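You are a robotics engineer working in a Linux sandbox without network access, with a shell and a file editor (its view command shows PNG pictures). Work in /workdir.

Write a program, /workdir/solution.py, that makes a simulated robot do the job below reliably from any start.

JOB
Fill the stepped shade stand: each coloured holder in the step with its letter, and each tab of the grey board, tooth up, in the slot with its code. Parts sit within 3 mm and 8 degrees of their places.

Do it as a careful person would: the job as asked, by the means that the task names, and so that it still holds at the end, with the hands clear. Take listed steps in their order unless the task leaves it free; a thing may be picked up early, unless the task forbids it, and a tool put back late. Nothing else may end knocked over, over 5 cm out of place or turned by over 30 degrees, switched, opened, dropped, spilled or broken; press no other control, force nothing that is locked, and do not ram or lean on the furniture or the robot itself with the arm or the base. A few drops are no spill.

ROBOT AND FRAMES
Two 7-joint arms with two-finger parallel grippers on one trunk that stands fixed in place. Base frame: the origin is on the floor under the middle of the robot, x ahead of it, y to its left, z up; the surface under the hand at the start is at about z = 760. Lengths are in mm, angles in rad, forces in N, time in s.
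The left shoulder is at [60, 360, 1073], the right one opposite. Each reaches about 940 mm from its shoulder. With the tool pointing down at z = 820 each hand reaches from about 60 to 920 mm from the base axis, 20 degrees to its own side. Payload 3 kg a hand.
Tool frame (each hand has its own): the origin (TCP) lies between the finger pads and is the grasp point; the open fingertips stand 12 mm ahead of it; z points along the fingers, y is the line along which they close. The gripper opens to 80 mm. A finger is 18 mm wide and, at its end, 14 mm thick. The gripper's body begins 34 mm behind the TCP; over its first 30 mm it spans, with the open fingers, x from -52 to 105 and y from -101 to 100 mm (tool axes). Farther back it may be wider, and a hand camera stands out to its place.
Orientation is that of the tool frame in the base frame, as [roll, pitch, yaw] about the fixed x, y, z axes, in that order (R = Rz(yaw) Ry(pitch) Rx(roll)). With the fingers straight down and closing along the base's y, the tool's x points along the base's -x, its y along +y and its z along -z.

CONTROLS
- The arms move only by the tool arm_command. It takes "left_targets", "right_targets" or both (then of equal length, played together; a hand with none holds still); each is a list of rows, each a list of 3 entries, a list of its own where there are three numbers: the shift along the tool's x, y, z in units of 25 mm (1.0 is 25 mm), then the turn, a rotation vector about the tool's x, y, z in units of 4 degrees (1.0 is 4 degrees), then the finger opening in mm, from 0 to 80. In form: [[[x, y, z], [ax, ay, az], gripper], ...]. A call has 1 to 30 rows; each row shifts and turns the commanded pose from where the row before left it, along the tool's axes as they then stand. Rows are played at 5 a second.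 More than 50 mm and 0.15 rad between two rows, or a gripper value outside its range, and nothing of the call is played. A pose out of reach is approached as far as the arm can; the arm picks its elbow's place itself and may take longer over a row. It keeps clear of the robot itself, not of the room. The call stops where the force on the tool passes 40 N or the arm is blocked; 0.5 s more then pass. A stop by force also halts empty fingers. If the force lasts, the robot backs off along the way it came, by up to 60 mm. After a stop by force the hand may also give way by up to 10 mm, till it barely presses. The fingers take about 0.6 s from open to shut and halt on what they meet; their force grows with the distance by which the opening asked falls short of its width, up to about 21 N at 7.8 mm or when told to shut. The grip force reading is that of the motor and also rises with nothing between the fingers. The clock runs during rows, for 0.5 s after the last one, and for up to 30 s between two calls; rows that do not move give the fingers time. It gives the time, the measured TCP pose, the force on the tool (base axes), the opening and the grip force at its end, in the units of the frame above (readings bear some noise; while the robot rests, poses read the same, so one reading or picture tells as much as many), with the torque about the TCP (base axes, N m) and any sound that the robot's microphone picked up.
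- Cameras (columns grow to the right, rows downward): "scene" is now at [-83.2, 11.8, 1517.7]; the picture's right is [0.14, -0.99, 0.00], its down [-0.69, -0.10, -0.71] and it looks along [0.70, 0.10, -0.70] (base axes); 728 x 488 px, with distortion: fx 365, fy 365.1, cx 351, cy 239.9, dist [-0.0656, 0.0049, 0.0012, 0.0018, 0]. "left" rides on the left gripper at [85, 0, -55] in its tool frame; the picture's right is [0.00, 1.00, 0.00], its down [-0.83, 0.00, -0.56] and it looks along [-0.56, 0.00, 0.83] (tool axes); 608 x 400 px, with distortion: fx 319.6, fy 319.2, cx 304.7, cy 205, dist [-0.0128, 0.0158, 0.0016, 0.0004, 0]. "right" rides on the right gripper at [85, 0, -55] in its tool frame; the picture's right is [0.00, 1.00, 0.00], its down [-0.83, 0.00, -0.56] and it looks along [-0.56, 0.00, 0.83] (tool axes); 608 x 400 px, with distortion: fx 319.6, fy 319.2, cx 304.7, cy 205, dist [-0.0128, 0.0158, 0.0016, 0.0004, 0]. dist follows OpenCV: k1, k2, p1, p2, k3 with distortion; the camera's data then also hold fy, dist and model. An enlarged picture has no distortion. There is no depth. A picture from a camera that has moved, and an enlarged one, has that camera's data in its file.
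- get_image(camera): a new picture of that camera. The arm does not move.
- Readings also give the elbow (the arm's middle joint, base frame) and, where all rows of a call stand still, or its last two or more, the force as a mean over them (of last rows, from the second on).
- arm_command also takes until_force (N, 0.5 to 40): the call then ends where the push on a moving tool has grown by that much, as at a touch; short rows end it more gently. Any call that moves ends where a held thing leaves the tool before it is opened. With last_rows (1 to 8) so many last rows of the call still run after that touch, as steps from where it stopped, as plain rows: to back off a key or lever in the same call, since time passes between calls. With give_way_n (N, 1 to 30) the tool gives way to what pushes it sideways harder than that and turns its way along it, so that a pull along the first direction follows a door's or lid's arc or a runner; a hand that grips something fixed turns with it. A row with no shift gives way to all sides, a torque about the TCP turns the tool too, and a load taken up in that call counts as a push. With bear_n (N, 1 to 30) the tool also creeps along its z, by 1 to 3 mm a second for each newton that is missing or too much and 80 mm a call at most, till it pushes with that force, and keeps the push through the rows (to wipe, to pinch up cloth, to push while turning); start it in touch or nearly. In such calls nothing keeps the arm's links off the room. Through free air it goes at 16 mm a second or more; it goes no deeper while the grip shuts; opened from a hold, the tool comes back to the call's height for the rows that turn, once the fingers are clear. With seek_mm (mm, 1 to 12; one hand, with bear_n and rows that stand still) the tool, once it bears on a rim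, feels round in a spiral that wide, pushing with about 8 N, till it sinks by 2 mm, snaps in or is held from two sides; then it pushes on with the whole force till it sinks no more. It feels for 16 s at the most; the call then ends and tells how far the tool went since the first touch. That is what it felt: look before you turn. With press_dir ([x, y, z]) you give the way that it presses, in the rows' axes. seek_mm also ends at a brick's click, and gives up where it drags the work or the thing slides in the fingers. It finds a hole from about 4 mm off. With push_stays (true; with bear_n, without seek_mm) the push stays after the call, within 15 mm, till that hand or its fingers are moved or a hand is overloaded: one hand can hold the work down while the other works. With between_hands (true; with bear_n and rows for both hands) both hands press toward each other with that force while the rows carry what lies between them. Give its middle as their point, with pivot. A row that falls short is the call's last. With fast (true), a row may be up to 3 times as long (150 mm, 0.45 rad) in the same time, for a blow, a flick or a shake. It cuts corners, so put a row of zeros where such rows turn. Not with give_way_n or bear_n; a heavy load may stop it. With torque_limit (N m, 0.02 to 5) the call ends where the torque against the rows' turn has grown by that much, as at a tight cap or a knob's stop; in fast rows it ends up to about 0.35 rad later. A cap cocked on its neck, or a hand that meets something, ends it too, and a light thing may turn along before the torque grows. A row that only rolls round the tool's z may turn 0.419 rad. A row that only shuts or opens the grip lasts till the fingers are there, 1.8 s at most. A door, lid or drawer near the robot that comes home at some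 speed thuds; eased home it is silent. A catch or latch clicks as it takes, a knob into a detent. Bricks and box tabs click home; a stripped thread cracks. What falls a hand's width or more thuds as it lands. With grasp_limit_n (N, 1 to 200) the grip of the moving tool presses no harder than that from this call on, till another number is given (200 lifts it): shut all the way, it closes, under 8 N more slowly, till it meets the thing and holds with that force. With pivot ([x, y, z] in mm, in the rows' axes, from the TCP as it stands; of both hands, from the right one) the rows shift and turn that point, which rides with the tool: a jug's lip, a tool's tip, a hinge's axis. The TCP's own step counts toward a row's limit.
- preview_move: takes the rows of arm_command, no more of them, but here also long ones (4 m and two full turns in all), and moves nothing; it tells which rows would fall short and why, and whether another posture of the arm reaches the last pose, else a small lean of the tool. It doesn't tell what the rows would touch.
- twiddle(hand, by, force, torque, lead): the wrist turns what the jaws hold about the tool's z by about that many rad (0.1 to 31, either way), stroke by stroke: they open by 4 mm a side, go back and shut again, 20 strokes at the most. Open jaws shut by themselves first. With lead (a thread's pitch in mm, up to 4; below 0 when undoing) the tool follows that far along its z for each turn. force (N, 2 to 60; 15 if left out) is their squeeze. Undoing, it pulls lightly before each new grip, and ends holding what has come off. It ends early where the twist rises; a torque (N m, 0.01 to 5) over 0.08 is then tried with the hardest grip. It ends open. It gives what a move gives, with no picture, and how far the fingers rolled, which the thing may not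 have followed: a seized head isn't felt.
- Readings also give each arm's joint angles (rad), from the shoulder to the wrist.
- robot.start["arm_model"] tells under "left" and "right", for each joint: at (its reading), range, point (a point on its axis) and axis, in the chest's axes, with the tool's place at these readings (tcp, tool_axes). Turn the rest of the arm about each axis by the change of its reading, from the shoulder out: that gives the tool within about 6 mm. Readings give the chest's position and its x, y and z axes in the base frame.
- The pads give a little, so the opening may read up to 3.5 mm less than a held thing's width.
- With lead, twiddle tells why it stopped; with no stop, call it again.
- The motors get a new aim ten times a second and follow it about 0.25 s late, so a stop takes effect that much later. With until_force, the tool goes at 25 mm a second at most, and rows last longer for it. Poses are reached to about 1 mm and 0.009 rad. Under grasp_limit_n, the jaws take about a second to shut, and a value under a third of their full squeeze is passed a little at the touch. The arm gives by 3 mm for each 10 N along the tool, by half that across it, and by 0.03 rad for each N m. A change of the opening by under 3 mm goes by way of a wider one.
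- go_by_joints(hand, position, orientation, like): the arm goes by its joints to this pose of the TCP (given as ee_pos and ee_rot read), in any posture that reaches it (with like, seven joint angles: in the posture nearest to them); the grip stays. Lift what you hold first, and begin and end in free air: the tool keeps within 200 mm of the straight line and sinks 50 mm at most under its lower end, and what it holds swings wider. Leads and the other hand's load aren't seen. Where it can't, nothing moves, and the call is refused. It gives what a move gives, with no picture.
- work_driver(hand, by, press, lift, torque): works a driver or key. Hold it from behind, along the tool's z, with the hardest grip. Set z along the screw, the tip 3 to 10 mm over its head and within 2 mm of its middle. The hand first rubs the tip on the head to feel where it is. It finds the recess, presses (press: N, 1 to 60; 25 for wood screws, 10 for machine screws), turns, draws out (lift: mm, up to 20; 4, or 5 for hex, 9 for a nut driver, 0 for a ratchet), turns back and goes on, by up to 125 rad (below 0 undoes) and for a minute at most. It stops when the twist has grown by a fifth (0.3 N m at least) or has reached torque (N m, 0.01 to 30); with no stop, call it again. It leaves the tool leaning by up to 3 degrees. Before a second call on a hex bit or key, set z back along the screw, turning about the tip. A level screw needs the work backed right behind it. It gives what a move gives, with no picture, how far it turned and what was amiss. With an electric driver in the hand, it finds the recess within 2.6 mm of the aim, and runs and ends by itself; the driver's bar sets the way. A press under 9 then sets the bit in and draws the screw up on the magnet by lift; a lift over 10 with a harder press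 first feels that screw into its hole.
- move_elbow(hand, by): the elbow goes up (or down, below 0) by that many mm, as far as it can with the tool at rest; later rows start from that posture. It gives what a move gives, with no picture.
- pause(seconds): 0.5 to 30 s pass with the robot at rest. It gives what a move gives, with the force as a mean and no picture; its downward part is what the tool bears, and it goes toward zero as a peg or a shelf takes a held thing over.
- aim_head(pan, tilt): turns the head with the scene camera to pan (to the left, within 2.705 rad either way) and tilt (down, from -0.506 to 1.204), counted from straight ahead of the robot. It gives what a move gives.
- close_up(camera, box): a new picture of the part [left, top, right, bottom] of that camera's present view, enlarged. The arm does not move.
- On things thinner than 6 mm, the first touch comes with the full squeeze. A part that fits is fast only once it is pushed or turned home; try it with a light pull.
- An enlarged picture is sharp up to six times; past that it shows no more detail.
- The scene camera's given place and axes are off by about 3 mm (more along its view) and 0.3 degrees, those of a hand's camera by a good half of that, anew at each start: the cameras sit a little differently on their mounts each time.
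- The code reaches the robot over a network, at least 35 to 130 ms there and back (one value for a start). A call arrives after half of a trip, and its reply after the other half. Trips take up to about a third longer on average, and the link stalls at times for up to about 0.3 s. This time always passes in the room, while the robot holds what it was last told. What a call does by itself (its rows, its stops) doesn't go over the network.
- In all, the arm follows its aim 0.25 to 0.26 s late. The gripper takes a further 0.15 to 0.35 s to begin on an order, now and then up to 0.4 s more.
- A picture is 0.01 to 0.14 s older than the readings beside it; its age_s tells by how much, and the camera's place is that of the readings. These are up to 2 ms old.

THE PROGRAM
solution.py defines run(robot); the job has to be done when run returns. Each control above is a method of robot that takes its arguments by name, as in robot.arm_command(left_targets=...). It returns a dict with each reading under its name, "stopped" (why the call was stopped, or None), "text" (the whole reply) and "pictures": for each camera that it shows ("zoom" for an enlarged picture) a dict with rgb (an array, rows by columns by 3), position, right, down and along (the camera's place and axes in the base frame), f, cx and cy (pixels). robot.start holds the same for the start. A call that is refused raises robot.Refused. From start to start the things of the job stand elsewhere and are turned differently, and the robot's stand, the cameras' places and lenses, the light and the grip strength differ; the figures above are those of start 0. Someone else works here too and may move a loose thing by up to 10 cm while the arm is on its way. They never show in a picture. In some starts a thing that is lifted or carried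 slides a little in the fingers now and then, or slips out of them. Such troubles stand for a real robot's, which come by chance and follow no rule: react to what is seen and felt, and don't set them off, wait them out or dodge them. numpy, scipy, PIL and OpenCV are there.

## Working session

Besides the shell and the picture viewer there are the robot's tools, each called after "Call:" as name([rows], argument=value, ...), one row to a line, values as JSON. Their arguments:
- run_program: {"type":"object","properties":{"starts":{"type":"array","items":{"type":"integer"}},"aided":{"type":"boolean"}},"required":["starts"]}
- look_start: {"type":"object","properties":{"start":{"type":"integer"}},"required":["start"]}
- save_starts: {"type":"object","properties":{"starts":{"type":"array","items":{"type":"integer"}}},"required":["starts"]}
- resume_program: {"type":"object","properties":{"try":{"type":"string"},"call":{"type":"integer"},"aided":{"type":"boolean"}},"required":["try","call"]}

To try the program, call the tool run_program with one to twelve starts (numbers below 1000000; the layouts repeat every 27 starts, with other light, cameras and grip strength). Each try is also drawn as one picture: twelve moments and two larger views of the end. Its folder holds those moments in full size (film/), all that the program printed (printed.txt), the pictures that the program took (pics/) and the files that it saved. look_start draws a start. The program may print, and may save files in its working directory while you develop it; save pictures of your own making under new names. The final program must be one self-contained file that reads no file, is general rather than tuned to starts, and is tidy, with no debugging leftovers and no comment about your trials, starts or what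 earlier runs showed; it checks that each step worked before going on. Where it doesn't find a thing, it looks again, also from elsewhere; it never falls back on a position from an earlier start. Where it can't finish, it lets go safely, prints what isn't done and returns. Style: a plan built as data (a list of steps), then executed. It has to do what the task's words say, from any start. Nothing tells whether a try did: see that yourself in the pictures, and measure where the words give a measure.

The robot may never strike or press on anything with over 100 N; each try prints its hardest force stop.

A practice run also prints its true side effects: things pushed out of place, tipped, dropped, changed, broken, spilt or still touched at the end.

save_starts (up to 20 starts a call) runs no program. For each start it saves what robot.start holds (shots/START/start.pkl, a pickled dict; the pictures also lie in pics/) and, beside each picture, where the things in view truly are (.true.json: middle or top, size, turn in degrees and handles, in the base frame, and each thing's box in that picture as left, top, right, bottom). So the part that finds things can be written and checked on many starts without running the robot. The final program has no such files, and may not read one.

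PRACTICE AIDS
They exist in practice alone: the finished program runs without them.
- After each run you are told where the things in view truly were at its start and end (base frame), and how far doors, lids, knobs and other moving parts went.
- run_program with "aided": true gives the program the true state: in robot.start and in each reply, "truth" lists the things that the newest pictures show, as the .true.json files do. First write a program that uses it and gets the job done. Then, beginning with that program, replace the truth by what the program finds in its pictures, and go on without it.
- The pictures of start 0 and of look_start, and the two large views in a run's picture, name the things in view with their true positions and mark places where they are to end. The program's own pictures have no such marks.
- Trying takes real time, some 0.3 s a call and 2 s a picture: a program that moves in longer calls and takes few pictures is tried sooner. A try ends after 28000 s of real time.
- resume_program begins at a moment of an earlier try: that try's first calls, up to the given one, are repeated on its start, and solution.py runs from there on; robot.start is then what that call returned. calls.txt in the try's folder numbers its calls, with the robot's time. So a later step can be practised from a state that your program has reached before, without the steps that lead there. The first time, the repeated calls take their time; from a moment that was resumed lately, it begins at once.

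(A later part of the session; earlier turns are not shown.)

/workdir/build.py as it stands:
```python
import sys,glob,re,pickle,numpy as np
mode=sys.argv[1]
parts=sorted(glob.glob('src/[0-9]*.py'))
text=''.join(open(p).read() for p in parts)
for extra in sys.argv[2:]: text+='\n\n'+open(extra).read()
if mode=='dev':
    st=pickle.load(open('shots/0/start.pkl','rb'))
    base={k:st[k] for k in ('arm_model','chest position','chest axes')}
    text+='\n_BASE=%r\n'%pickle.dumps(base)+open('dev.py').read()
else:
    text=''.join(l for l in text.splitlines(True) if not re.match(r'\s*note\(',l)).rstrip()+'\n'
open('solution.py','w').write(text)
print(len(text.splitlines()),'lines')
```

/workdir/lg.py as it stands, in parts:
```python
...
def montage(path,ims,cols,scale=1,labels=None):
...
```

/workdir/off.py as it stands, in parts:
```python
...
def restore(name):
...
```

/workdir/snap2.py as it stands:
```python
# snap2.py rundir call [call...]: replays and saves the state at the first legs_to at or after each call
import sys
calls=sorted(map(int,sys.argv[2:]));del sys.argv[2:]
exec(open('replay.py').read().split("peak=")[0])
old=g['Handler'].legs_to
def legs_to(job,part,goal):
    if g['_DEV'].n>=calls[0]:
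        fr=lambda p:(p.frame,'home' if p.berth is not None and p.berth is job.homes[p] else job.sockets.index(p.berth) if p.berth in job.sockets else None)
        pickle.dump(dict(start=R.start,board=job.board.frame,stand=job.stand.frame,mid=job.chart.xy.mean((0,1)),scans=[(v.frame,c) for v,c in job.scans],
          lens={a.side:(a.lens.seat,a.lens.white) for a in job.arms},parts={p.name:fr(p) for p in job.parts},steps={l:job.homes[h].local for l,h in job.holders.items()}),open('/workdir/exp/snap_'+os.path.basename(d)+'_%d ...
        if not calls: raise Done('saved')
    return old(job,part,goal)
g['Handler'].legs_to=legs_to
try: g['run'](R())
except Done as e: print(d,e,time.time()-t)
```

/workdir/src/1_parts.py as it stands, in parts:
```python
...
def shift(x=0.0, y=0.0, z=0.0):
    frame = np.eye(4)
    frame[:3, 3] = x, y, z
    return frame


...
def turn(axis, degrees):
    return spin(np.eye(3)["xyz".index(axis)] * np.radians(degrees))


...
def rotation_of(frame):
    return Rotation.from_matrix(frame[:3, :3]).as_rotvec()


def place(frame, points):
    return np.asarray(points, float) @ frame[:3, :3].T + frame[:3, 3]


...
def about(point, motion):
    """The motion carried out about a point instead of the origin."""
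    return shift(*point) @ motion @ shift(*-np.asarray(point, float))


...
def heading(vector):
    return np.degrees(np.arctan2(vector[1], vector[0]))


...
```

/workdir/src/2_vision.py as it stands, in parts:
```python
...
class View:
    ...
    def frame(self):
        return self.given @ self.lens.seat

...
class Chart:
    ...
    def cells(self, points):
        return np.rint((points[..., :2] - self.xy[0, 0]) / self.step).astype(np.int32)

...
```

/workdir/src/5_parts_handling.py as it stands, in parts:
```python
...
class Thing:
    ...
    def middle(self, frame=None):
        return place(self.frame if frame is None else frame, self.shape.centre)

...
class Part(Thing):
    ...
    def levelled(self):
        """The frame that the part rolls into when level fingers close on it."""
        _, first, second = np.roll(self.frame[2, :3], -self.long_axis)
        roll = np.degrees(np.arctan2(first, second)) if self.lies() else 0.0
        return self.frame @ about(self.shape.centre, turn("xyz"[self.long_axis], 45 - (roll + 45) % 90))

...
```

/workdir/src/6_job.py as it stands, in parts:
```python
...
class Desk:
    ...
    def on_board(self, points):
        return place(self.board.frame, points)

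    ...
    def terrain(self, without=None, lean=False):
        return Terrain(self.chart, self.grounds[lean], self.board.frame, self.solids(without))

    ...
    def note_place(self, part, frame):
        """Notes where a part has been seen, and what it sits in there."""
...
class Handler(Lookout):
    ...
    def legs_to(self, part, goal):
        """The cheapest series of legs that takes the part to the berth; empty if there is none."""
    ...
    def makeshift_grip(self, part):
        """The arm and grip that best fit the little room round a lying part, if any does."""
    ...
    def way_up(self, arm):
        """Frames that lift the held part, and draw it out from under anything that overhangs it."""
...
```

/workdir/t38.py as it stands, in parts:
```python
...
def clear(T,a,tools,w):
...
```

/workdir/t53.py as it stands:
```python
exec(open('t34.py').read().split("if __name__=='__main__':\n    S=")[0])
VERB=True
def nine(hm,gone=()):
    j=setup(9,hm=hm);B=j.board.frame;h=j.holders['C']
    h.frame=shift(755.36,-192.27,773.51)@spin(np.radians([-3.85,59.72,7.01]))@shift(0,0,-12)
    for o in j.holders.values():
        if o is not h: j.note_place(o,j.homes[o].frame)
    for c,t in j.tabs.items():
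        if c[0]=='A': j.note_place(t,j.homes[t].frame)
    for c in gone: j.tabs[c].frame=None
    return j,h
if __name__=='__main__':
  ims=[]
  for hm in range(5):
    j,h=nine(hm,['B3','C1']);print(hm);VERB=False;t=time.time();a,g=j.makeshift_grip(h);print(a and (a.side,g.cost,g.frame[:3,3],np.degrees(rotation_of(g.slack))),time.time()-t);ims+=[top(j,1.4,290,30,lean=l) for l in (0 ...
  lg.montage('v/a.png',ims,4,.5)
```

```bash
cd /workdir && cat t60.py | head -40; python3 snap2.py runs/022_start306 145 2>&1 | tail -2; cat > t80.py <<'E'
from off import *
j=restore(sys.argv[1]);h=j.holders['C']
print(place(inv(j.board.frame),h.middle()),heading(h.frame[:,1]),np.degrees(rotation_of(h.frame)))
ims=[]
for lean in (False,True):
    T=j.terrain(None,lean);H=T.heights[0]-760
    i0,j0=j.chart.cells(j.on_board((-100,-300,0)));H=H[i0:i0+400,j0:j0+500][::-1,::-1]
    im=cv2.applyColorMap(np.uint8(np.clip(H/130,0,1)*255),cv2.COLORMAP_TURBO)
    im=cv2.resize(im,None,fx=1.5,fy=1.5)
    for x in range(0,300,100): cv2.putText(im,str(x),(0,int((300-x)*1.5)),0,.4,(255,255,255))
    for y in range(-200,200,100): cv2.putText(im,str(y),(int((200-y)*1.5),590),0,.4,(255,255,255))
    ims.append(im)
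cv2.imwrite('v/a.png',np.hstack(ims))
E
python3 t80.py 022_start306_145; cp v/a.png v/b.png; python3 lg.py runs/022_start306 3 0.8 45:66
```

```text
exec(open('t53.py').read().split("if __name__=='__main__':\n  ims")[0])
def nine2(name,gone):
    j=restore(name);h=j.holders['C']
    for o in j.holders.values():
        if o is not h: j.note_place(o,j.homes[o].frame)
    for c,t in j.tabs.items():
        if c[0]=='A': j.note_place(t,j.homes[t].frame)
    for c in gone: j.tabs[c].frame=None
    return j,h
def note(*a):
    if a[0]=='makeshift' and a[4]<70: print('   ',a[2],a[3],round(a[4],1),a[5])
if __name__=='__main__':
  for g in (46,50,53):
    Holder.grippable=g;Holder.leeway[3]=(-20,20)
    for name in sys.argv[1:]:
        j,h=nine2(name,['B3','C1']);print(g,name);j.makeshift_grip(h)
/workdir/runs/022_start306 saved 44.994444847106934
[ 115.45 -151.86    7.  ] 97.56486358478875 [-4.25 59.75  6.69]
```

View /workdir/v/b.png

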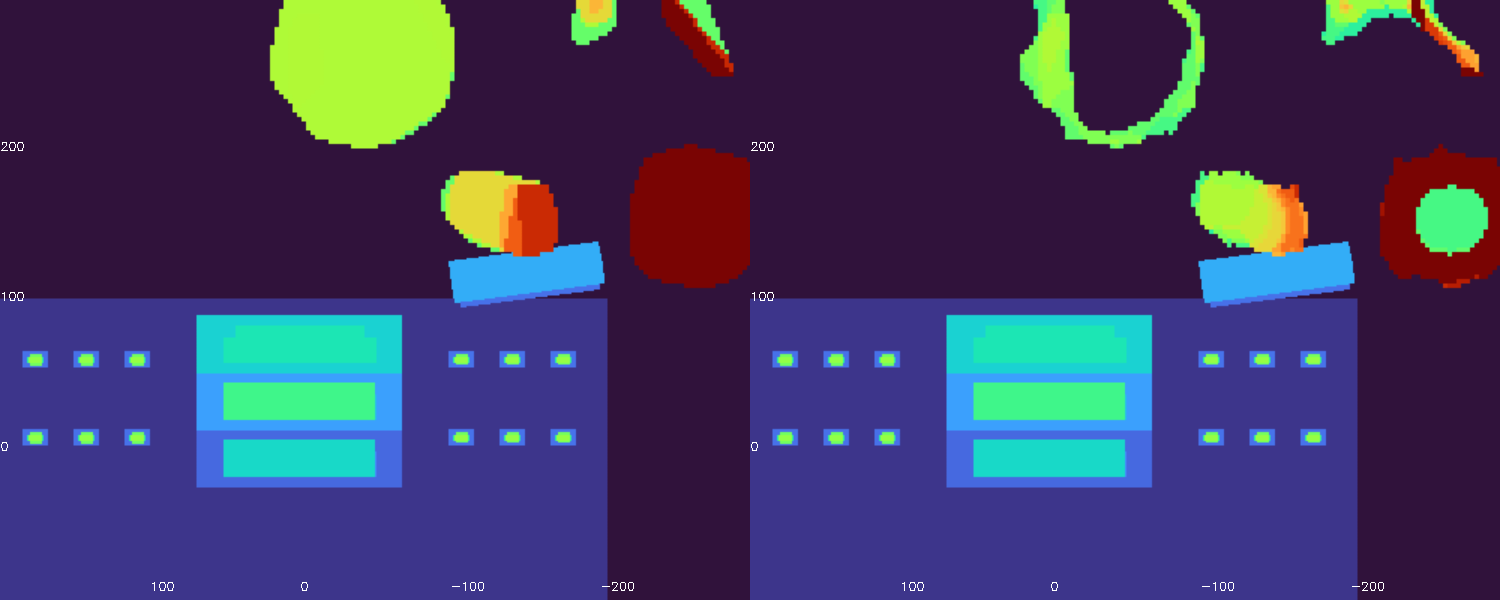

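View /workdir/v/a.png

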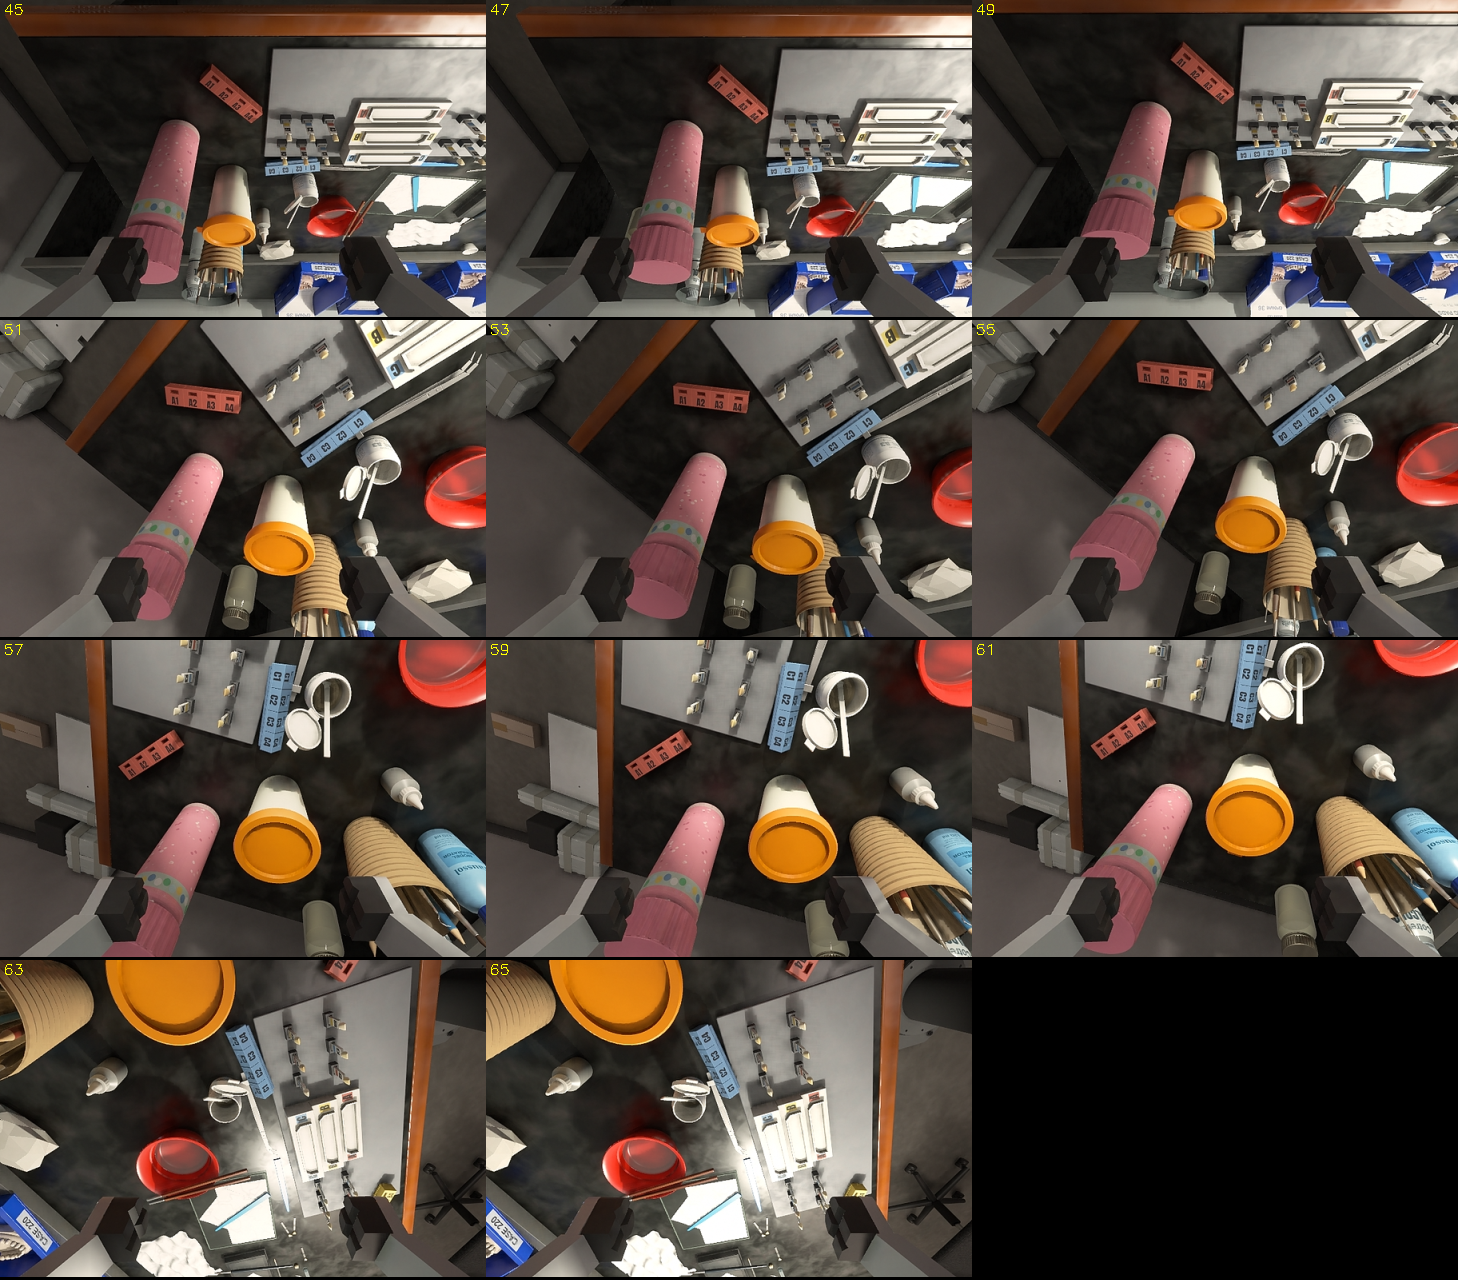

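```bash
cd /workdir && cat > t81.py <<'E'
from off import *
LOG=[]
def note(*a): LOG.append(a)
import off;off.note=note
for name in sys.argv[1:]:
  j=restore(name);h=j.holders['C'];f0=h.frame
  for o in j.holders.values():
    if o is not h: j.note_place(o,j.homes[o].frame)
  for d,dx,yaw in ((35,0,0),(42,2,3),(50,2,0),(60,2,0)):
    h.frame=shift(dx,d)@about(h.middle(f0),turn('z',yaw))@f0;LOG.clear();j.held=None
    arm,grip=j.makeshift_grip(h)
    b=min((a for a in LOG if a[0]=='makeshift'),key=lambda a:a[4]);print(name,d,b[2],b[3],round(b[4],1),b[5].round(1),end=' ')
    if arm:
        arm.aim=arm.pose=h.levelled()@grip.frame@grip.slack;arm.width=24;j.held,j.grip=h,grip;LOG.clear();j.way_up(arm);print([tuple(map(int,a[1:])) for a in LOG],end='')
    print(flush=True)
E
(timeout 560 python3 t81.py 022_start306_145 020_start171 > /tmp/a.txt 2>&1 &  timeout 560 python3 t81.py 021_start225 021_start252 > /tmp/b.txt 2>&1; wait); cat /tmp/a.txt /tmp/b.txt
```

```text
022_start306_145 35 right 90 16.2 [  0.6  -0.2   3.2  -7.1 -23.2  -7.7] [(0, 0, 0, 65), (-6, 0, 0, 3), (0, 0, -6, 1), (-6, 0, -6, 0)]
022_start306_145 42 right 90 13.5 [  0.5  -0.2   4.5 -10.5 -18.   -7.8] [(0, 0, 0, 58), (-6, 0, 0, 7), (0, 0, -6, 0)]
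022_start306_145 50 right 90 12.2 [  0.4  -0.3   4.5  -7.3 -13.1  -6.7] [(0, 0, 0, 56), (-6, 0, 0, 7), (-6, 0, -6, 0)]
022_start306_145 60 right 90 11.9 [  0.1   0.8   4.5  -7.  -15.3  -6.9] [(0, 0, 0, 36), (-6, 0, 0, 0)]
020_start171 35 right 90 13.7 [  1.   12.5   4.5   2.  -18.3  -0.4] [(0, 0, 0, 23), (-6, 0, 0, 0)]
020_start171 42 right 90 11.8 [  0.9  14.9   4.6   2.2 -18.    0.1] [(0, 0, 0, 55), (-6, 0, 0, 7), (0, 0, -6, 0)]
020_start171 50 right 90 19.6 [  0.4  -3.7   4.2  -2.3 -23.   -7.5] [(0, 0, 0, 184), (-6, 0, 0, 100), (-6, 0, -6, 64), (-6, 6, -6, 39), (-6, 0, -12, 25), (-12, 6, -6, 13), (-12, 0, -12, 0)]
020_start171 60 right 90 14.2 [  0.2   2.1   4.7  -1.5 -19.9  -5.1] [(0, 0, 0, 58), (-6, 0, 0, 25), (-6, 0, -6, 7), (-6, 6, -6, 0)]
021_start225 35 right 90 25.6 [  0.8   7.1   4.7   4.5 -24.8  -1. ] [(0, 0, 0, 109), (-6, 0, 0, 71), (-6, 0, -6, 17), (-6, -6, -6, 3), (0, 0, -12, 0)]
021_start225 42 right 90 19.2 [  0.9  15.5   4.8   0.1 -16.3  -1.2] [(0, 0, 0, 47), (-6, 0, 0, 0)]
021_start225 50 left -90 39.2 [  0.8 -20.5   3.    2.5 -14.6   1.1] [(0, 0, 0, 14), (-6, 0, 0, 0)]
021_start225 60 right 90 28.6 [  0.4  19.    4.6   3.  -23.7  -0.8] [(0, 0, 0, 23), (-6, 0, 0, 3), (0, 0, -6, 0)]
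021_start252 35 right 90 13.1 [  0.7   2.1   4.8 -10.2  -9.3  -5.3] [(0, 0, 0, 35), (-6, 0, 0, 0)]
021_start252 42 right 90 13.8 [  0.5  -0.    4.5 -12.3 -16.8  -8.1] [(0, 0, 0, 85), (-6, 0, 0, 44), (-6, 0, -6, 0)]
021_start252 50 right 90 16.8 [  0.3  -0.6   4.5  -7.7 -20.6  -6.9] [(0, 0, 0, 93), (-6, 0, 0, 58), (-6, 0, -6, 24), (-6, 6, -6, 6), (-12, 0, -6, 0)]
021_start252 60 right 90 16.8 [ 0.2 10.3  4.3 -8.7 -9.8 -3.8] [(0, 0, 0, 0)]
```

```bash
cd /workdir && cat > t82.py <<'E'
from off import *
LOG=[]
def note(*a): LOG.append(a)
import off;off.note=note
for name in sys.argv[1:]:
  j=restore(name);h=j.holders['C'];f0=h.frame
  for seated in (0,1):
   for o in j.holders.values():
    if o is not h:
        if seated: j.note_place(o,j.homes[o].frame)
        else: o.frame=o.berth=None
   for d,dx,yaw in ((45,2,0),(60,2,0),(80,2,-3),(100,2,-4),(120,2,-5)):
    if seated and d<70: continue
    h.frame=shift(dx,d)@about(h.middle(f0),turn('z',yaw))@f0;LOG.clear();j.held=None
    legs=j.legs_to(h,j.homes[h])
    arm,grip=j.makeshift_grip(h)
    b=min((a for a in LOG if a[0]=='makeshift'),key=lambda a:a[4]);print(name,'seated',seated,d,'legs',len(legs),b[2],b[3],round(b[4],1),b[5].round(1),flush=True)
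E
(timeout 560 python3 t82.py 022_start306_145 > /tmp/a.txt 2>&1 &  timeout 560 python3 t82.py 021_start225  > /tmp/b.txt 2>&1; wait); cat /tmp/a.txt /tmp/b.txt; python3 lg.py runs/022_start306 3 0.8 145:170
```

```text
022_start306_145 seated 0 45 legs 0 right 90 12.3 [  0.5   1.7   4.5  -7.7 -10.8  -6. ]
022_start306_145 seated 0 60 legs 0 right 90 12.7 [  0.1   3.1   4.6  -8.7 -17.2  -8.3]
022_start306_145 seated 0 80 legs 0 right 90 11.4 [ -0.3   3.4   3.7  -4.3 -11.8  -6.5]
022_start306_145 seated 0 100 legs 0 right 90 12.1 [ -0.8  -0.3   4.3  -3.4 -17.8  -9.3]
022_start306_145 seated 0 120 legs 0 right -90 61.5 [-1.   0.1  2.9  3.   1.1 -4.7]
022_start306_145 seated 1 80 legs 0 right 90 11.8 [ -0.3   2.6   4.1  -4.5 -15.   -8. ]
022_start306_145 seated 1 100 legs 0 right 90 11.9 [ -0.8   1.    4.7  -3.4 -16.1  -7.7]
022_start306_145 seated 1 120 legs 0 right -90 61.4 [-1.  -1.1  3.9  2.2  2.  -3.7]
021_start225 seated 0 45 legs 0 right 90 63.0 [  0.5   6.2   4.9  -0.3 -22.2  -4.1]
021_start225 seated 0 60 legs 0 right -90 61.7 [ 0.3 -0.1  4.3 -1.9 -6.5 -3.9]
021_start225 seated 0 80 legs 0 right -90 59.7 [-0.1 -1.   4.3  0.5 -5.6 -5.3]
021_start225 seated 0 100 legs 0 right -90 61.1 [-0.6  8.7  3.9  1.9 -6.1 -5.4]
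021_start225 seated 0 120 legs 0 right -90 63.6 [-1.   0.5  4.3  5.5 -2.8 -4.1]
021_start225 seated 1 80 legs 0 right 90 38.9 [ -0.2  21.1   2.7   0.2 -16.8  -3.5]
021_start225 seated 1 100 legs 0 right -90 17.6 [-0.6 -1.6  4.8  1.8 -5.6 -4.1]
021_start225 seated 1 120 legs 0 right -90 63.5 [-1.  -0.4  4.7  7.  -2.2 -4.6]
```

View /workdir/v/a.png

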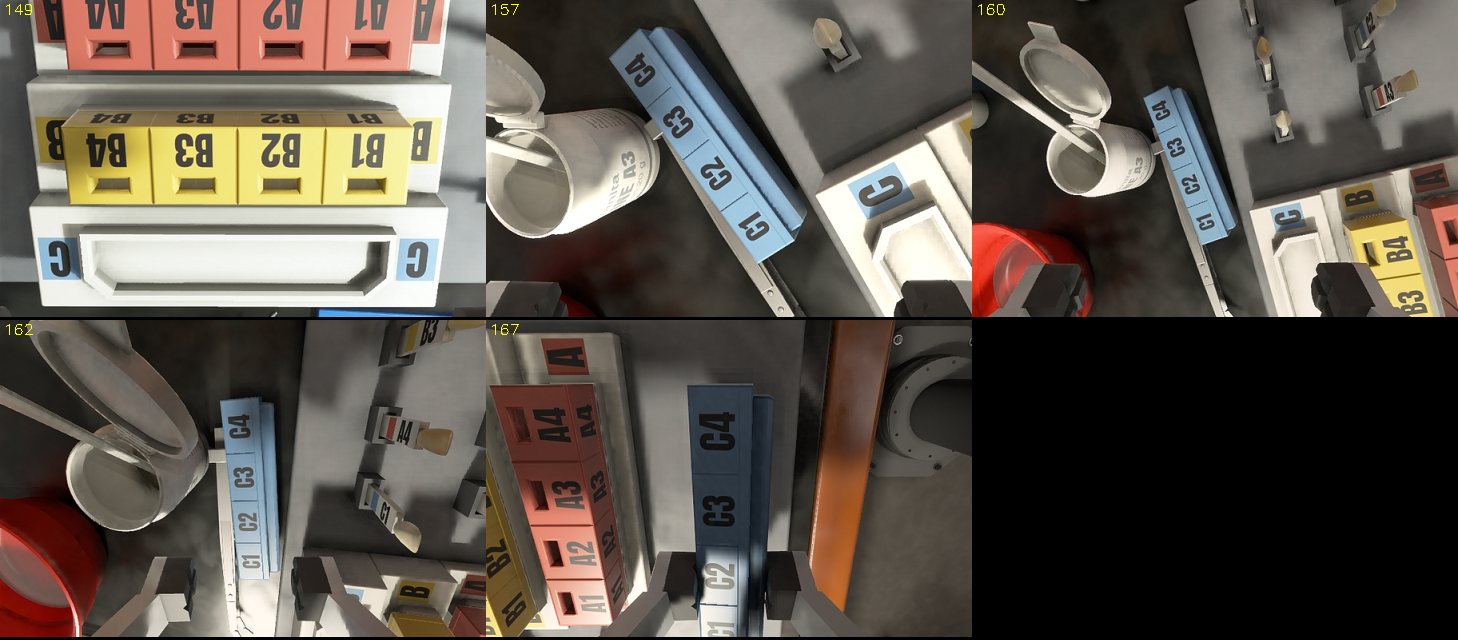

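```bash
cd /workdir && cat > exp/stub.py <<'E'
def run(robot):
    s = robot.start
    print({k: v for k, v in s.items() if k.endswith(("ee_pos", "ee_rot", "_force", "width")) or k in ("stopped", "t")})
    robot.get_image(camera="right")
    robot.get_image(camera="left")
    robot.close_up(camera="scene", box=[320, 110, 530, 250])
E
cp exp/stub.py solution.py
```

```text
(no output)
```

Call:
resume_program(try="027_start1089", call=178)

```text
start 1089: the program ran to its end; ended at 446 s after 3 calls; force stops 0; side effects: sg holder c is still touched; picture: runs/029_start1089/film.png
truly, at the start (base frame, mm): sample tab middle [648.0, 102.0, 794.0], turned -90.0 degrees; sample tab middle [700.0, 136.0, 794.0], turned -90.0 degrees; sample tab middle [648.0, -148.0, 794.0], turned -90.0 degrees; sample tab middle [700.0, -182.0, 794.0], turned -90.0 degrees; tab holder middle [603.0, -298.0, 772.0], turned 45.0 degrees; sample tab middle [648.0, -216.0, 794.0], turned -90.0 degrees; sample tab middle [700.0, 68.0, 794.0], turned -90.0 degrees; sample tab middle [700.0, -216.0, 794.0], turned -90.0 degrees; sample tab middle [648.0, 136.0, 794.0], turned -90.0 degrees; tab holder middle [594.0, 161.0, 778.0], turned -115.0 degrees; sample tab middle [700.0, -148.0, 794.0], turned -90.0 degrees; sample tab middle [648.0, -182.0, 794.0], turned -90.0 degrees; sample tab middle [648.0, 68.0, 794.0], turned -90.0 degrees; sample tab middle [700.0, 102.0, 794.0], turned -90.0 degrees; tab holder middle [756.0, -192.0, 773.0], turned -82.0 degrees; pink flask lid middle [688.0, -393.0, 975.0], turned -90.0 degrees
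truly, at the end (base frame, mm): sample tab middle [648.0, 102.0, 794.0], turned -90.0 degrees; sample tab middle [700.0, 136.0, 794.0], turned -90.0 degrees; sample tab middle [648.0, -148.0, 794.0], turned -90.0 degrees; sample tab middle [700.0, -182.0, 794.0], turned -90.0 degrees; tab holder middle [634.0, -40.0, 788.0], turned -90.0 degrees; sample tab middle [648.0, -216.0, 794.0], turned -90.0 degrees; sample tab middle [700.0, 68.0, 794.0], turned -90.0 degrees; sample tab middle [700.0, -216.0, 794.0], turned -90.0 degrees; sample tab middle [648.0, 136.0, 794.0], turned -90.0 degrees; tab holder middle [672.0, -40.0, 799.0], turned -90.0 degrees; sample tab middle [700.0, -148.0, 794.0], turned -90.0 degrees; sample tab middle [648.0, -182.0, 794.0], turned -90.0 degrees; sample tab middle [648.0, 68.0, 794.0], turned -90.0 degrees; sample tab middle [700.0, 102.0, 794.0], turned -90.0 degrees; tab holder middle [747.0, -160.0, 817.0], turned -84.0 degrees; locking tweezers leaf middle [794.0, -92.0, 768.0], turned to 4.5 degrees (shut 0.0, open 4.0)
truly, parts that move: lamp head turns from 0 (shut) to 35 (open) degrees: -0 at the start, -0 to -0 on the way, -0 at the end; powder jar lid turns from 0 (shut) to 170 (open) degrees: 128 at the start, 128 to 128 on the way, 128 at the end; locking tweezers leaf turns from 0 (shut) to 4 (open) degrees: 4.5 at the start, 4.5 to 4.5 on the way, 4.5 at the end
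{'stopped': None, 't': 445.9, 'left_ee_pos': [385.7, 450.1, 940.6], 'left_ee_rot': [3.14, -0.002, 2.354], 'left_force': [0.7, 0.6, -1.6], 'left_gripper_width': 79.6, 'left_grip_force': 0.0, 'right_ee_pos': [741.1, -122.7, 830.1], 'right_ee_rot': [-3.105, -0.365, -1.469], 'right_force': [-0.5, -0.4, -0.5], 'right_gripper_width': 25.4, 'right_grip_force': 41.8}
```

```bash
cd /workdir && python3 build.py final; d=$(ls -d runs/*_start1089 | tail -1); ls $d/pics; python3 -c "
import lg,cv2,glob
lg.montage('v/a.png',[cv2.imread(p)[:,:,::-1] for p in sorted(glob.glob('$d/pics/*.png'))[-3:]],2,1.1)"
```

```text
2282 lines
213_right.json
213_right.png
214_left.json
214_left.png
215_zoom.json
215_zoom.png
```

View /workdir/v/a.png

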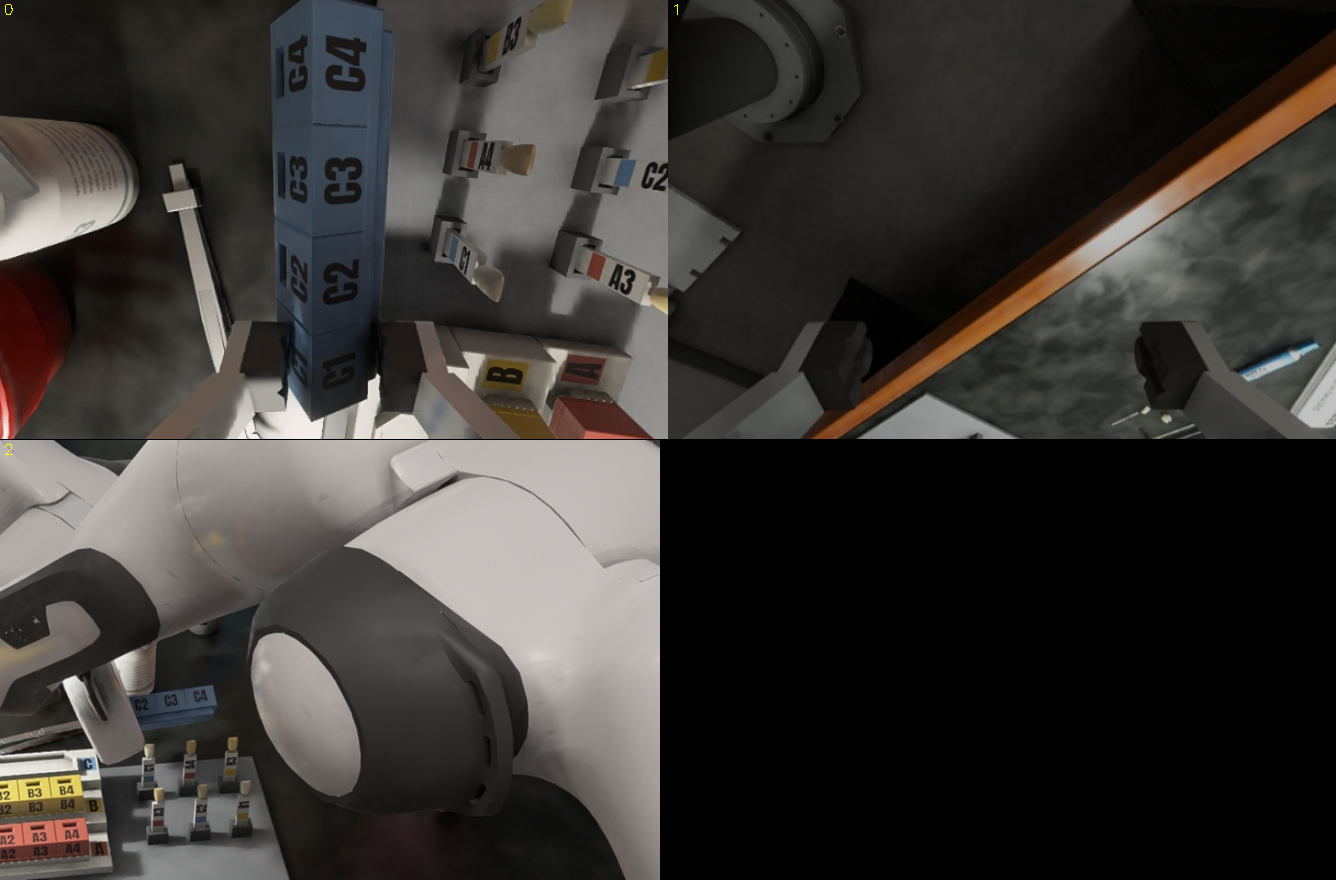

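```bash
cd /workdir && cp exp/stub.py solution.py
```

```text
(no output)
```

Call:
resume_program(try="027_start1089", call=176)

```text
start 1089: the program ran to its end; ended at 443 s after 3 calls; force stops 0; side effects: none; picture: runs/030_start1089/film.png
truly, at the start (base frame, mm): sample tab middle [648.0, 102.0, 794.0], turned -90.0 degrees; sample tab middle [700.0, 136.0, 794.0], turned -90.0 degrees; sample tab middle [648.0, -148.0, 794.0], turned -90.0 degrees; sample tab middle [700.0, -182.0, 794.0], turned -90.0 degrees; tab holder middle [603.0, -298.0, 772.0], turned 45.0 degrees; sample tab middle [648.0, -216.0, 794.0], turned -90.0 degrees; sample tab middle [700.0, 68.0, 794.0], turned -90.0 degrees; sample tab middle [700.0, -216.0, 794.0], turned -90.0 degrees; sample tab middle [648.0, 136.0, 794.0], turned -90.0 degrees; tab holder middle [594.0, 161.0, 778.0], turned -115.0 degrees; sample tab middle [700.0, -148.0, 794.0], turned -90.0 degrees; sample tab middle [648.0, -182.0, 794.0], turned -90.0 degrees; sample tab middle [648.0, 68.0, 794.0], turned -90.0 degrees; sample tab middle [700.0, 102.0, 794.0], turned -90.0 degrees; tab holder middle [756.0, -192.0, 773.0], turned -82.0 degrees; pink flask lid middle [688.0, -393.0, 975.0], turned -90.0 degrees
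truly, at the end (base frame, mm): sample tab middle [648.0, 102.0, 794.0], turned -90.0 degrees; sample tab middle [700.0, 136.0, 794.0], turned -90.0 degrees; sample tab middle [648.0, -148.0, 794.0], turned -90.0 degrees; sample tab middle [700.0, -182.0, 794.0], turned -90.0 degrees; tab holder middle [634.0, -40.0, 788.0], turned -90.0 degrees; sample tab middle [648.0, -216.0, 794.0], turned -90.0 degrees; sample tab middle [700.0, 68.0, 794.0], turned -90.0 degrees; sample tab middle [700.0, -216.0, 794.0], turned -90.0 degrees; sample tab middle [648.0, 136.0, 794.0], turned -90.0 degrees; tab holder middle [672.0, -40.0, 799.0], turned -90.0 degrees; sample tab middle [700.0, -148.0, 794.0], turned -90.0 degrees; sample tab middle [648.0, -182.0, 794.0], turned -90.0 degrees; sample tab middle [648.0, 68.0, 794.0], turned -90.0 degrees; sample tab middle [700.0, 102.0, 794.0], turned -90.0 degrees; tab holder middle [756.0, -152.0, 773.0], turned -87.0 degrees; locking tweezers leaf middle [775.0, -101.0, 768.0], turned to 4.5 degrees (shut 0.0, open 4.0)
truly, parts that move: lamp head turns from 0 (shut) to 35 (open) degrees: -0 at the start, -0 to -0 on the way, -0 at the end; powder jar lid turns from 0 (shut) to 170 (open) degrees: 128 at the start, 128 to 128 on the way, 128 at the end; locking tweezers leaf turns from 0 (shut) to 4 (open) degrees: 4.5 at the start, 4.5 to 4.5 on the way, 4.5 at the end
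{'stopped': None, 't': 442.8, 'left_ee_pos': [385.5, 450.1, 940.7], 'left_ee_rot': [3.138, -0.002, 2.354], 'left_force': [0.6, 0.5, -1.4], 'left_gripper_width': 79.6, 'left_grip_force': 0.0, 'right_ee_pos': [753.5, -117.9, 785.3], 'right_ee_rot': [-3.108, -0.365, -1.253], 'right_force': [-0.5, -0.4, 0.4], 'right_gripper_width': 40.0, 'right_grip_force': 0.1}
```

Call:
resume_program(try="027_start1089", call=177)

```text
start 1089: the program ran to its end; ended at 445 s after 3 calls; force stops 0; side effects: sg holder c is still touched; picture: runs/031_start1089/film.png
truly, at the start (base frame, mm): sample tab middle [648.0, 102.0, 794.0], turned -90.0 degrees; sample tab middle [700.0, 136.0, 794.0], turned -90.0 degrees; sample tab middle [648.0, -148.0, 794.0], turned -90.0 degrees; sample tab middle [700.0, -182.0, 794.0], turned -90.0 degrees; tab holder middle [603.0, -298.0, 772.0], turned 45.0 degrees; sample tab middle [648.0, -216.0, 794.0], turned -90.0 degrees; sample tab middle [700.0, 68.0, 794.0], turned -90.0 degrees; sample tab middle [700.0, -216.0, 794.0], turned -90.0 degrees; sample tab middle [648.0, 136.0, 794.0], turned -90.0 degrees; tab holder middle [594.0, 161.0, 778.0], turned -115.0 degrees; sample tab middle [700.0, -148.0, 794.0], turned -90.0 degrees; sample tab middle [648.0, -182.0, 794.0], turned -90.0 degrees; sample tab middle [648.0, 68.0, 794.0], turned -90.0 degrees; sample tab middle [700.0, 102.0, 794.0], turned -90.0 degrees; tab holder middle [756.0, -192.0, 773.0], turned -82.0 degrees; pink flask lid middle [688.0, -393.0, 975.0], turned -90.0 degrees
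truly, at the end (base frame, mm): sample tab middle [648.0, 102.0, 794.0], turned -90.0 degrees; sample tab middle [700.0, 136.0, 794.0], turned -90.0 degrees; sample tab middle [648.0, -148.0, 794.0], turned -90.0 degrees; sample tab middle [700.0, -182.0, 794.0], turned -90.0 degrees; tab holder middle [634.0, -40.0, 788.0], turned -90.0 degrees; sample tab middle [648.0, -216.0, 794.0], turned -90.0 degrees; sample tab middle [700.0, 68.0, 794.0], turned -90.0 degrees; sample tab middle [700.0, -216.0, 794.0], turned -90.0 degrees; sample tab middle [648.0, 136.0, 794.0], turned -90.0 degrees; tab holder middle [672.0, -40.0, 799.0], turned -90.0 degrees; sample tab middle [700.0, -148.0, 794.0], turned -90.0 degrees; sample tab middle [648.0, -182.0, 794.0], turned -90.0 degrees; sample tab middle [648.0, 68.0, 794.0], turned -90.0 degrees; sample tab middle [700.0, 102.0, 794.0], turned -90.0 degrees; tab holder middle [767.0, -153.0, 773.0], turned -72.0 degrees; locking tweezers leaf middle [794.0, -92.0, 768.0], turned to 4.5 degrees (shut 0.0, open 4.0)
truly, parts that move: locking tweezers leaf turns from 0 (shut) to 4 (open) degrees: 4.5 at the start, 4.5 to 4.5 on the way, 4.5 at the end
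{'stopped': None, 't': 444.0, 'left_ee_pos': [385.5, 450.1, 940.7], 'left_ee_rot': [3.14, -0.002, 2.354], 'left_force': [0.6, 0.6, -1.5], 'left_gripper_width': 79.7, 'left_grip_force': 0.1, 'right_ee_pos': [753.7, -117.6, 786.7], 'right_ee_rot': [-3.106, -0.363, -1.253], 'right_force': [0.0, 0.6, 2.8], 'right_gripper_width': 25.1, 'right_grip_force': 41.9}
```

```bash
cd /workdir && python3 build.py final; python3 -c "
import lg,cv2,glob
lg.montage('v/a.png',[cv2.imread(p)[:,:,::-1] for p in sorted(glob.glob('runs/03[01]_start1089/pics/*right.png'))],2,1.2)"
```

```text
2282 lines
```

View /workdir/v/a.png

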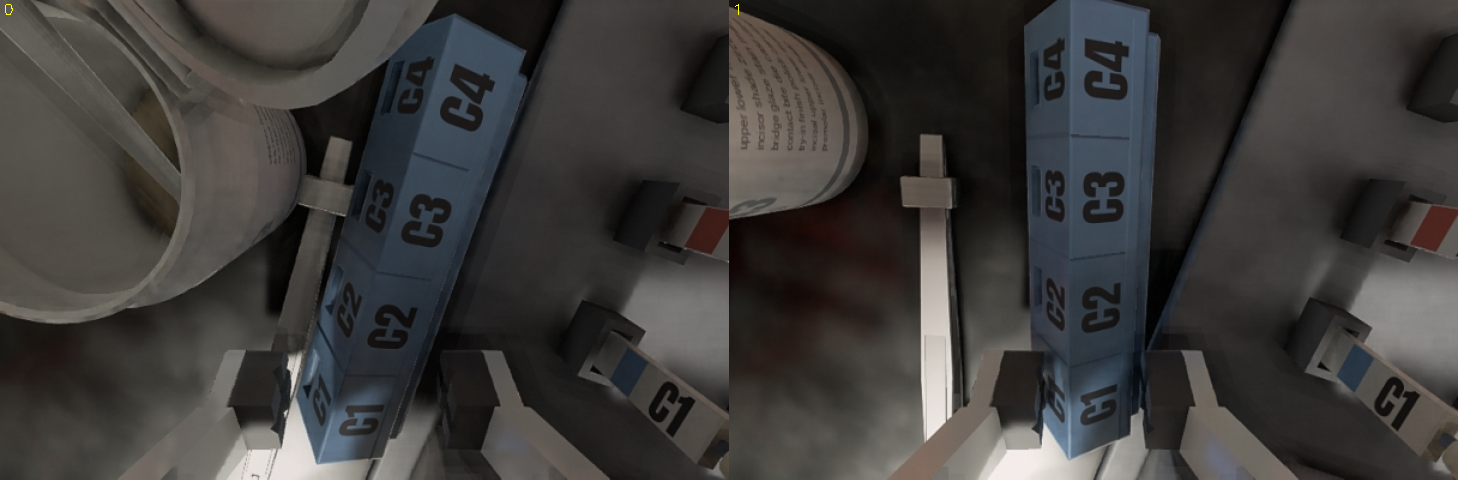

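```bash
cd /workdir && cat > solution.py <<'E'
def run(robot):
    row = [[0, 0, 0], [0, 0, 0], 0.0]
    for limit in (2, 200):
        s = robot.arm_command(right_targets=[row], grasp_limit_n=limit)
        print({k: v for k, v in s.items() if k.startswith("right") and k.endswith(("ee_pos", "_force", "width")) or k in ("stopped", "t")})
    robot.get_image(camera="right")
E
```

```text
(no output)
```

Call:
resume_program(try="027_start1089", call=176)

```text
start 1089: the program ran to its end; ended at 448 s after 3 calls; force stops 0; side effects: sg holder c is still touched; picture: runs/032_start1089/film.png
truly, at the start (base frame, mm): sample tab middle [648.0, 102.0, 794.0], turned -90.0 degrees; sample tab middle [700.0, 136.0, 794.0], turned -90.0 degrees; sample tab middle [648.0, -148.0, 794.0], turned -90.0 degrees; sample tab middle [700.0, -182.0, 794.0], turned -90.0 degrees; tab holder middle [603.0, -298.0, 772.0], turned 45.0 degrees; sample tab middle [648.0, -216.0, 794.0], turned -90.0 degrees; sample tab middle [700.0, 68.0, 794.0], turned -90.0 degrees; sample tab middle [700.0, -216.0, 794.0], turned -90.0 degrees; sample tab middle [648.0, 136.0, 794.0], turned -90.0 degrees; tab holder middle [594.0, 161.0, 778.0], turned -115.0 degrees; sample tab middle [700.0, -148.0, 794.0], turned -90.0 degrees; sample tab middle [648.0, -182.0, 794.0], turned -90.0 degrees; sample tab middle [648.0, 68.0, 794.0], turned -90.0 degrees; sample tab middle [700.0, 102.0, 794.0], turned -90.0 degrees; tab holder middle [756.0, -192.0, 773.0], turned -82.0 degrees; pink flask lid middle [688.0, -393.0, 975.0], turned -90.0 degrees
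truly, at the end (base frame, mm): sample tab middle [648.0, 102.0, 794.0], turned -90.0 degrees; sample tab middle [700.0, 136.0, 794.0], turned -90.0 degrees; sample tab middle [648.0, -148.0, 794.0], turned -90.0 degrees; sample tab middle [700.0, -182.0, 794.0], turned -90.0 degrees; tab holder middle [634.0, -40.0, 788.0], turned -90.0 degrees; sample tab middle [648.0, -216.0, 794.0], turned -90.0 degrees; sample tab middle [700.0, 68.0, 794.0], turned -90.0 degrees; sample tab middle [700.0, -216.0, 794.0], turned -90.0 degrees; sample tab middle [648.0, 136.0, 794.0], turned -90.0 degrees; tab holder middle [672.0, -40.0, 799.0], turned -90.0 degrees; sample tab middle [700.0, -148.0, 794.0], turned -90.0 degrees; sample tab middle [648.0, -182.0, 794.0], turned -90.0 degrees; sample tab middle [648.0, 68.0, 794.0], turned -90.0 degrees; sample tab middle [700.0, 102.0, 794.0], turned -90.0 degrees; tab holder middle [767.0, -153.0, 774.0], turned -72.0 degrees; locking tweezers leaf middle [781.0, -98.0, 768.0], turned to 4.5 degrees (shut 0.0, open 4.0)
truly, parts that move: locking tweezers leaf turns from 0 (shut) to 4 (open) degrees: 4.5 at the start, 4.5 to 4.5 on the way, 4.5 at the end
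{'stopped': None, 't': 446.1, 'right_ee_pos': [754.0, -117.6, 785.0], 'right_force': [0.2, -0.4, -0.1], 'right_gripper_width': 26.2, 'right_grip_force': 5.5}
{'stopped': None, 't': 447.5, 'right_ee_pos': [754.0, -117.6, 785.0], 'right_force': [-0.2, -0.1, 0.4], 'right_gripper_width': 25.0, 'right_grip_force': 38.4}
```

```bash
cd /workdir && python3 build.py final; python3 -c "
import lg,cv2,glob
lg.montage('v/a.png',[cv2.imread(p)[:,:,::-1] for p in sorted(glob.glob('runs/03[12]_start1089/pics/*right.png'))],2,1.)"
```

```text
2282 lines
```

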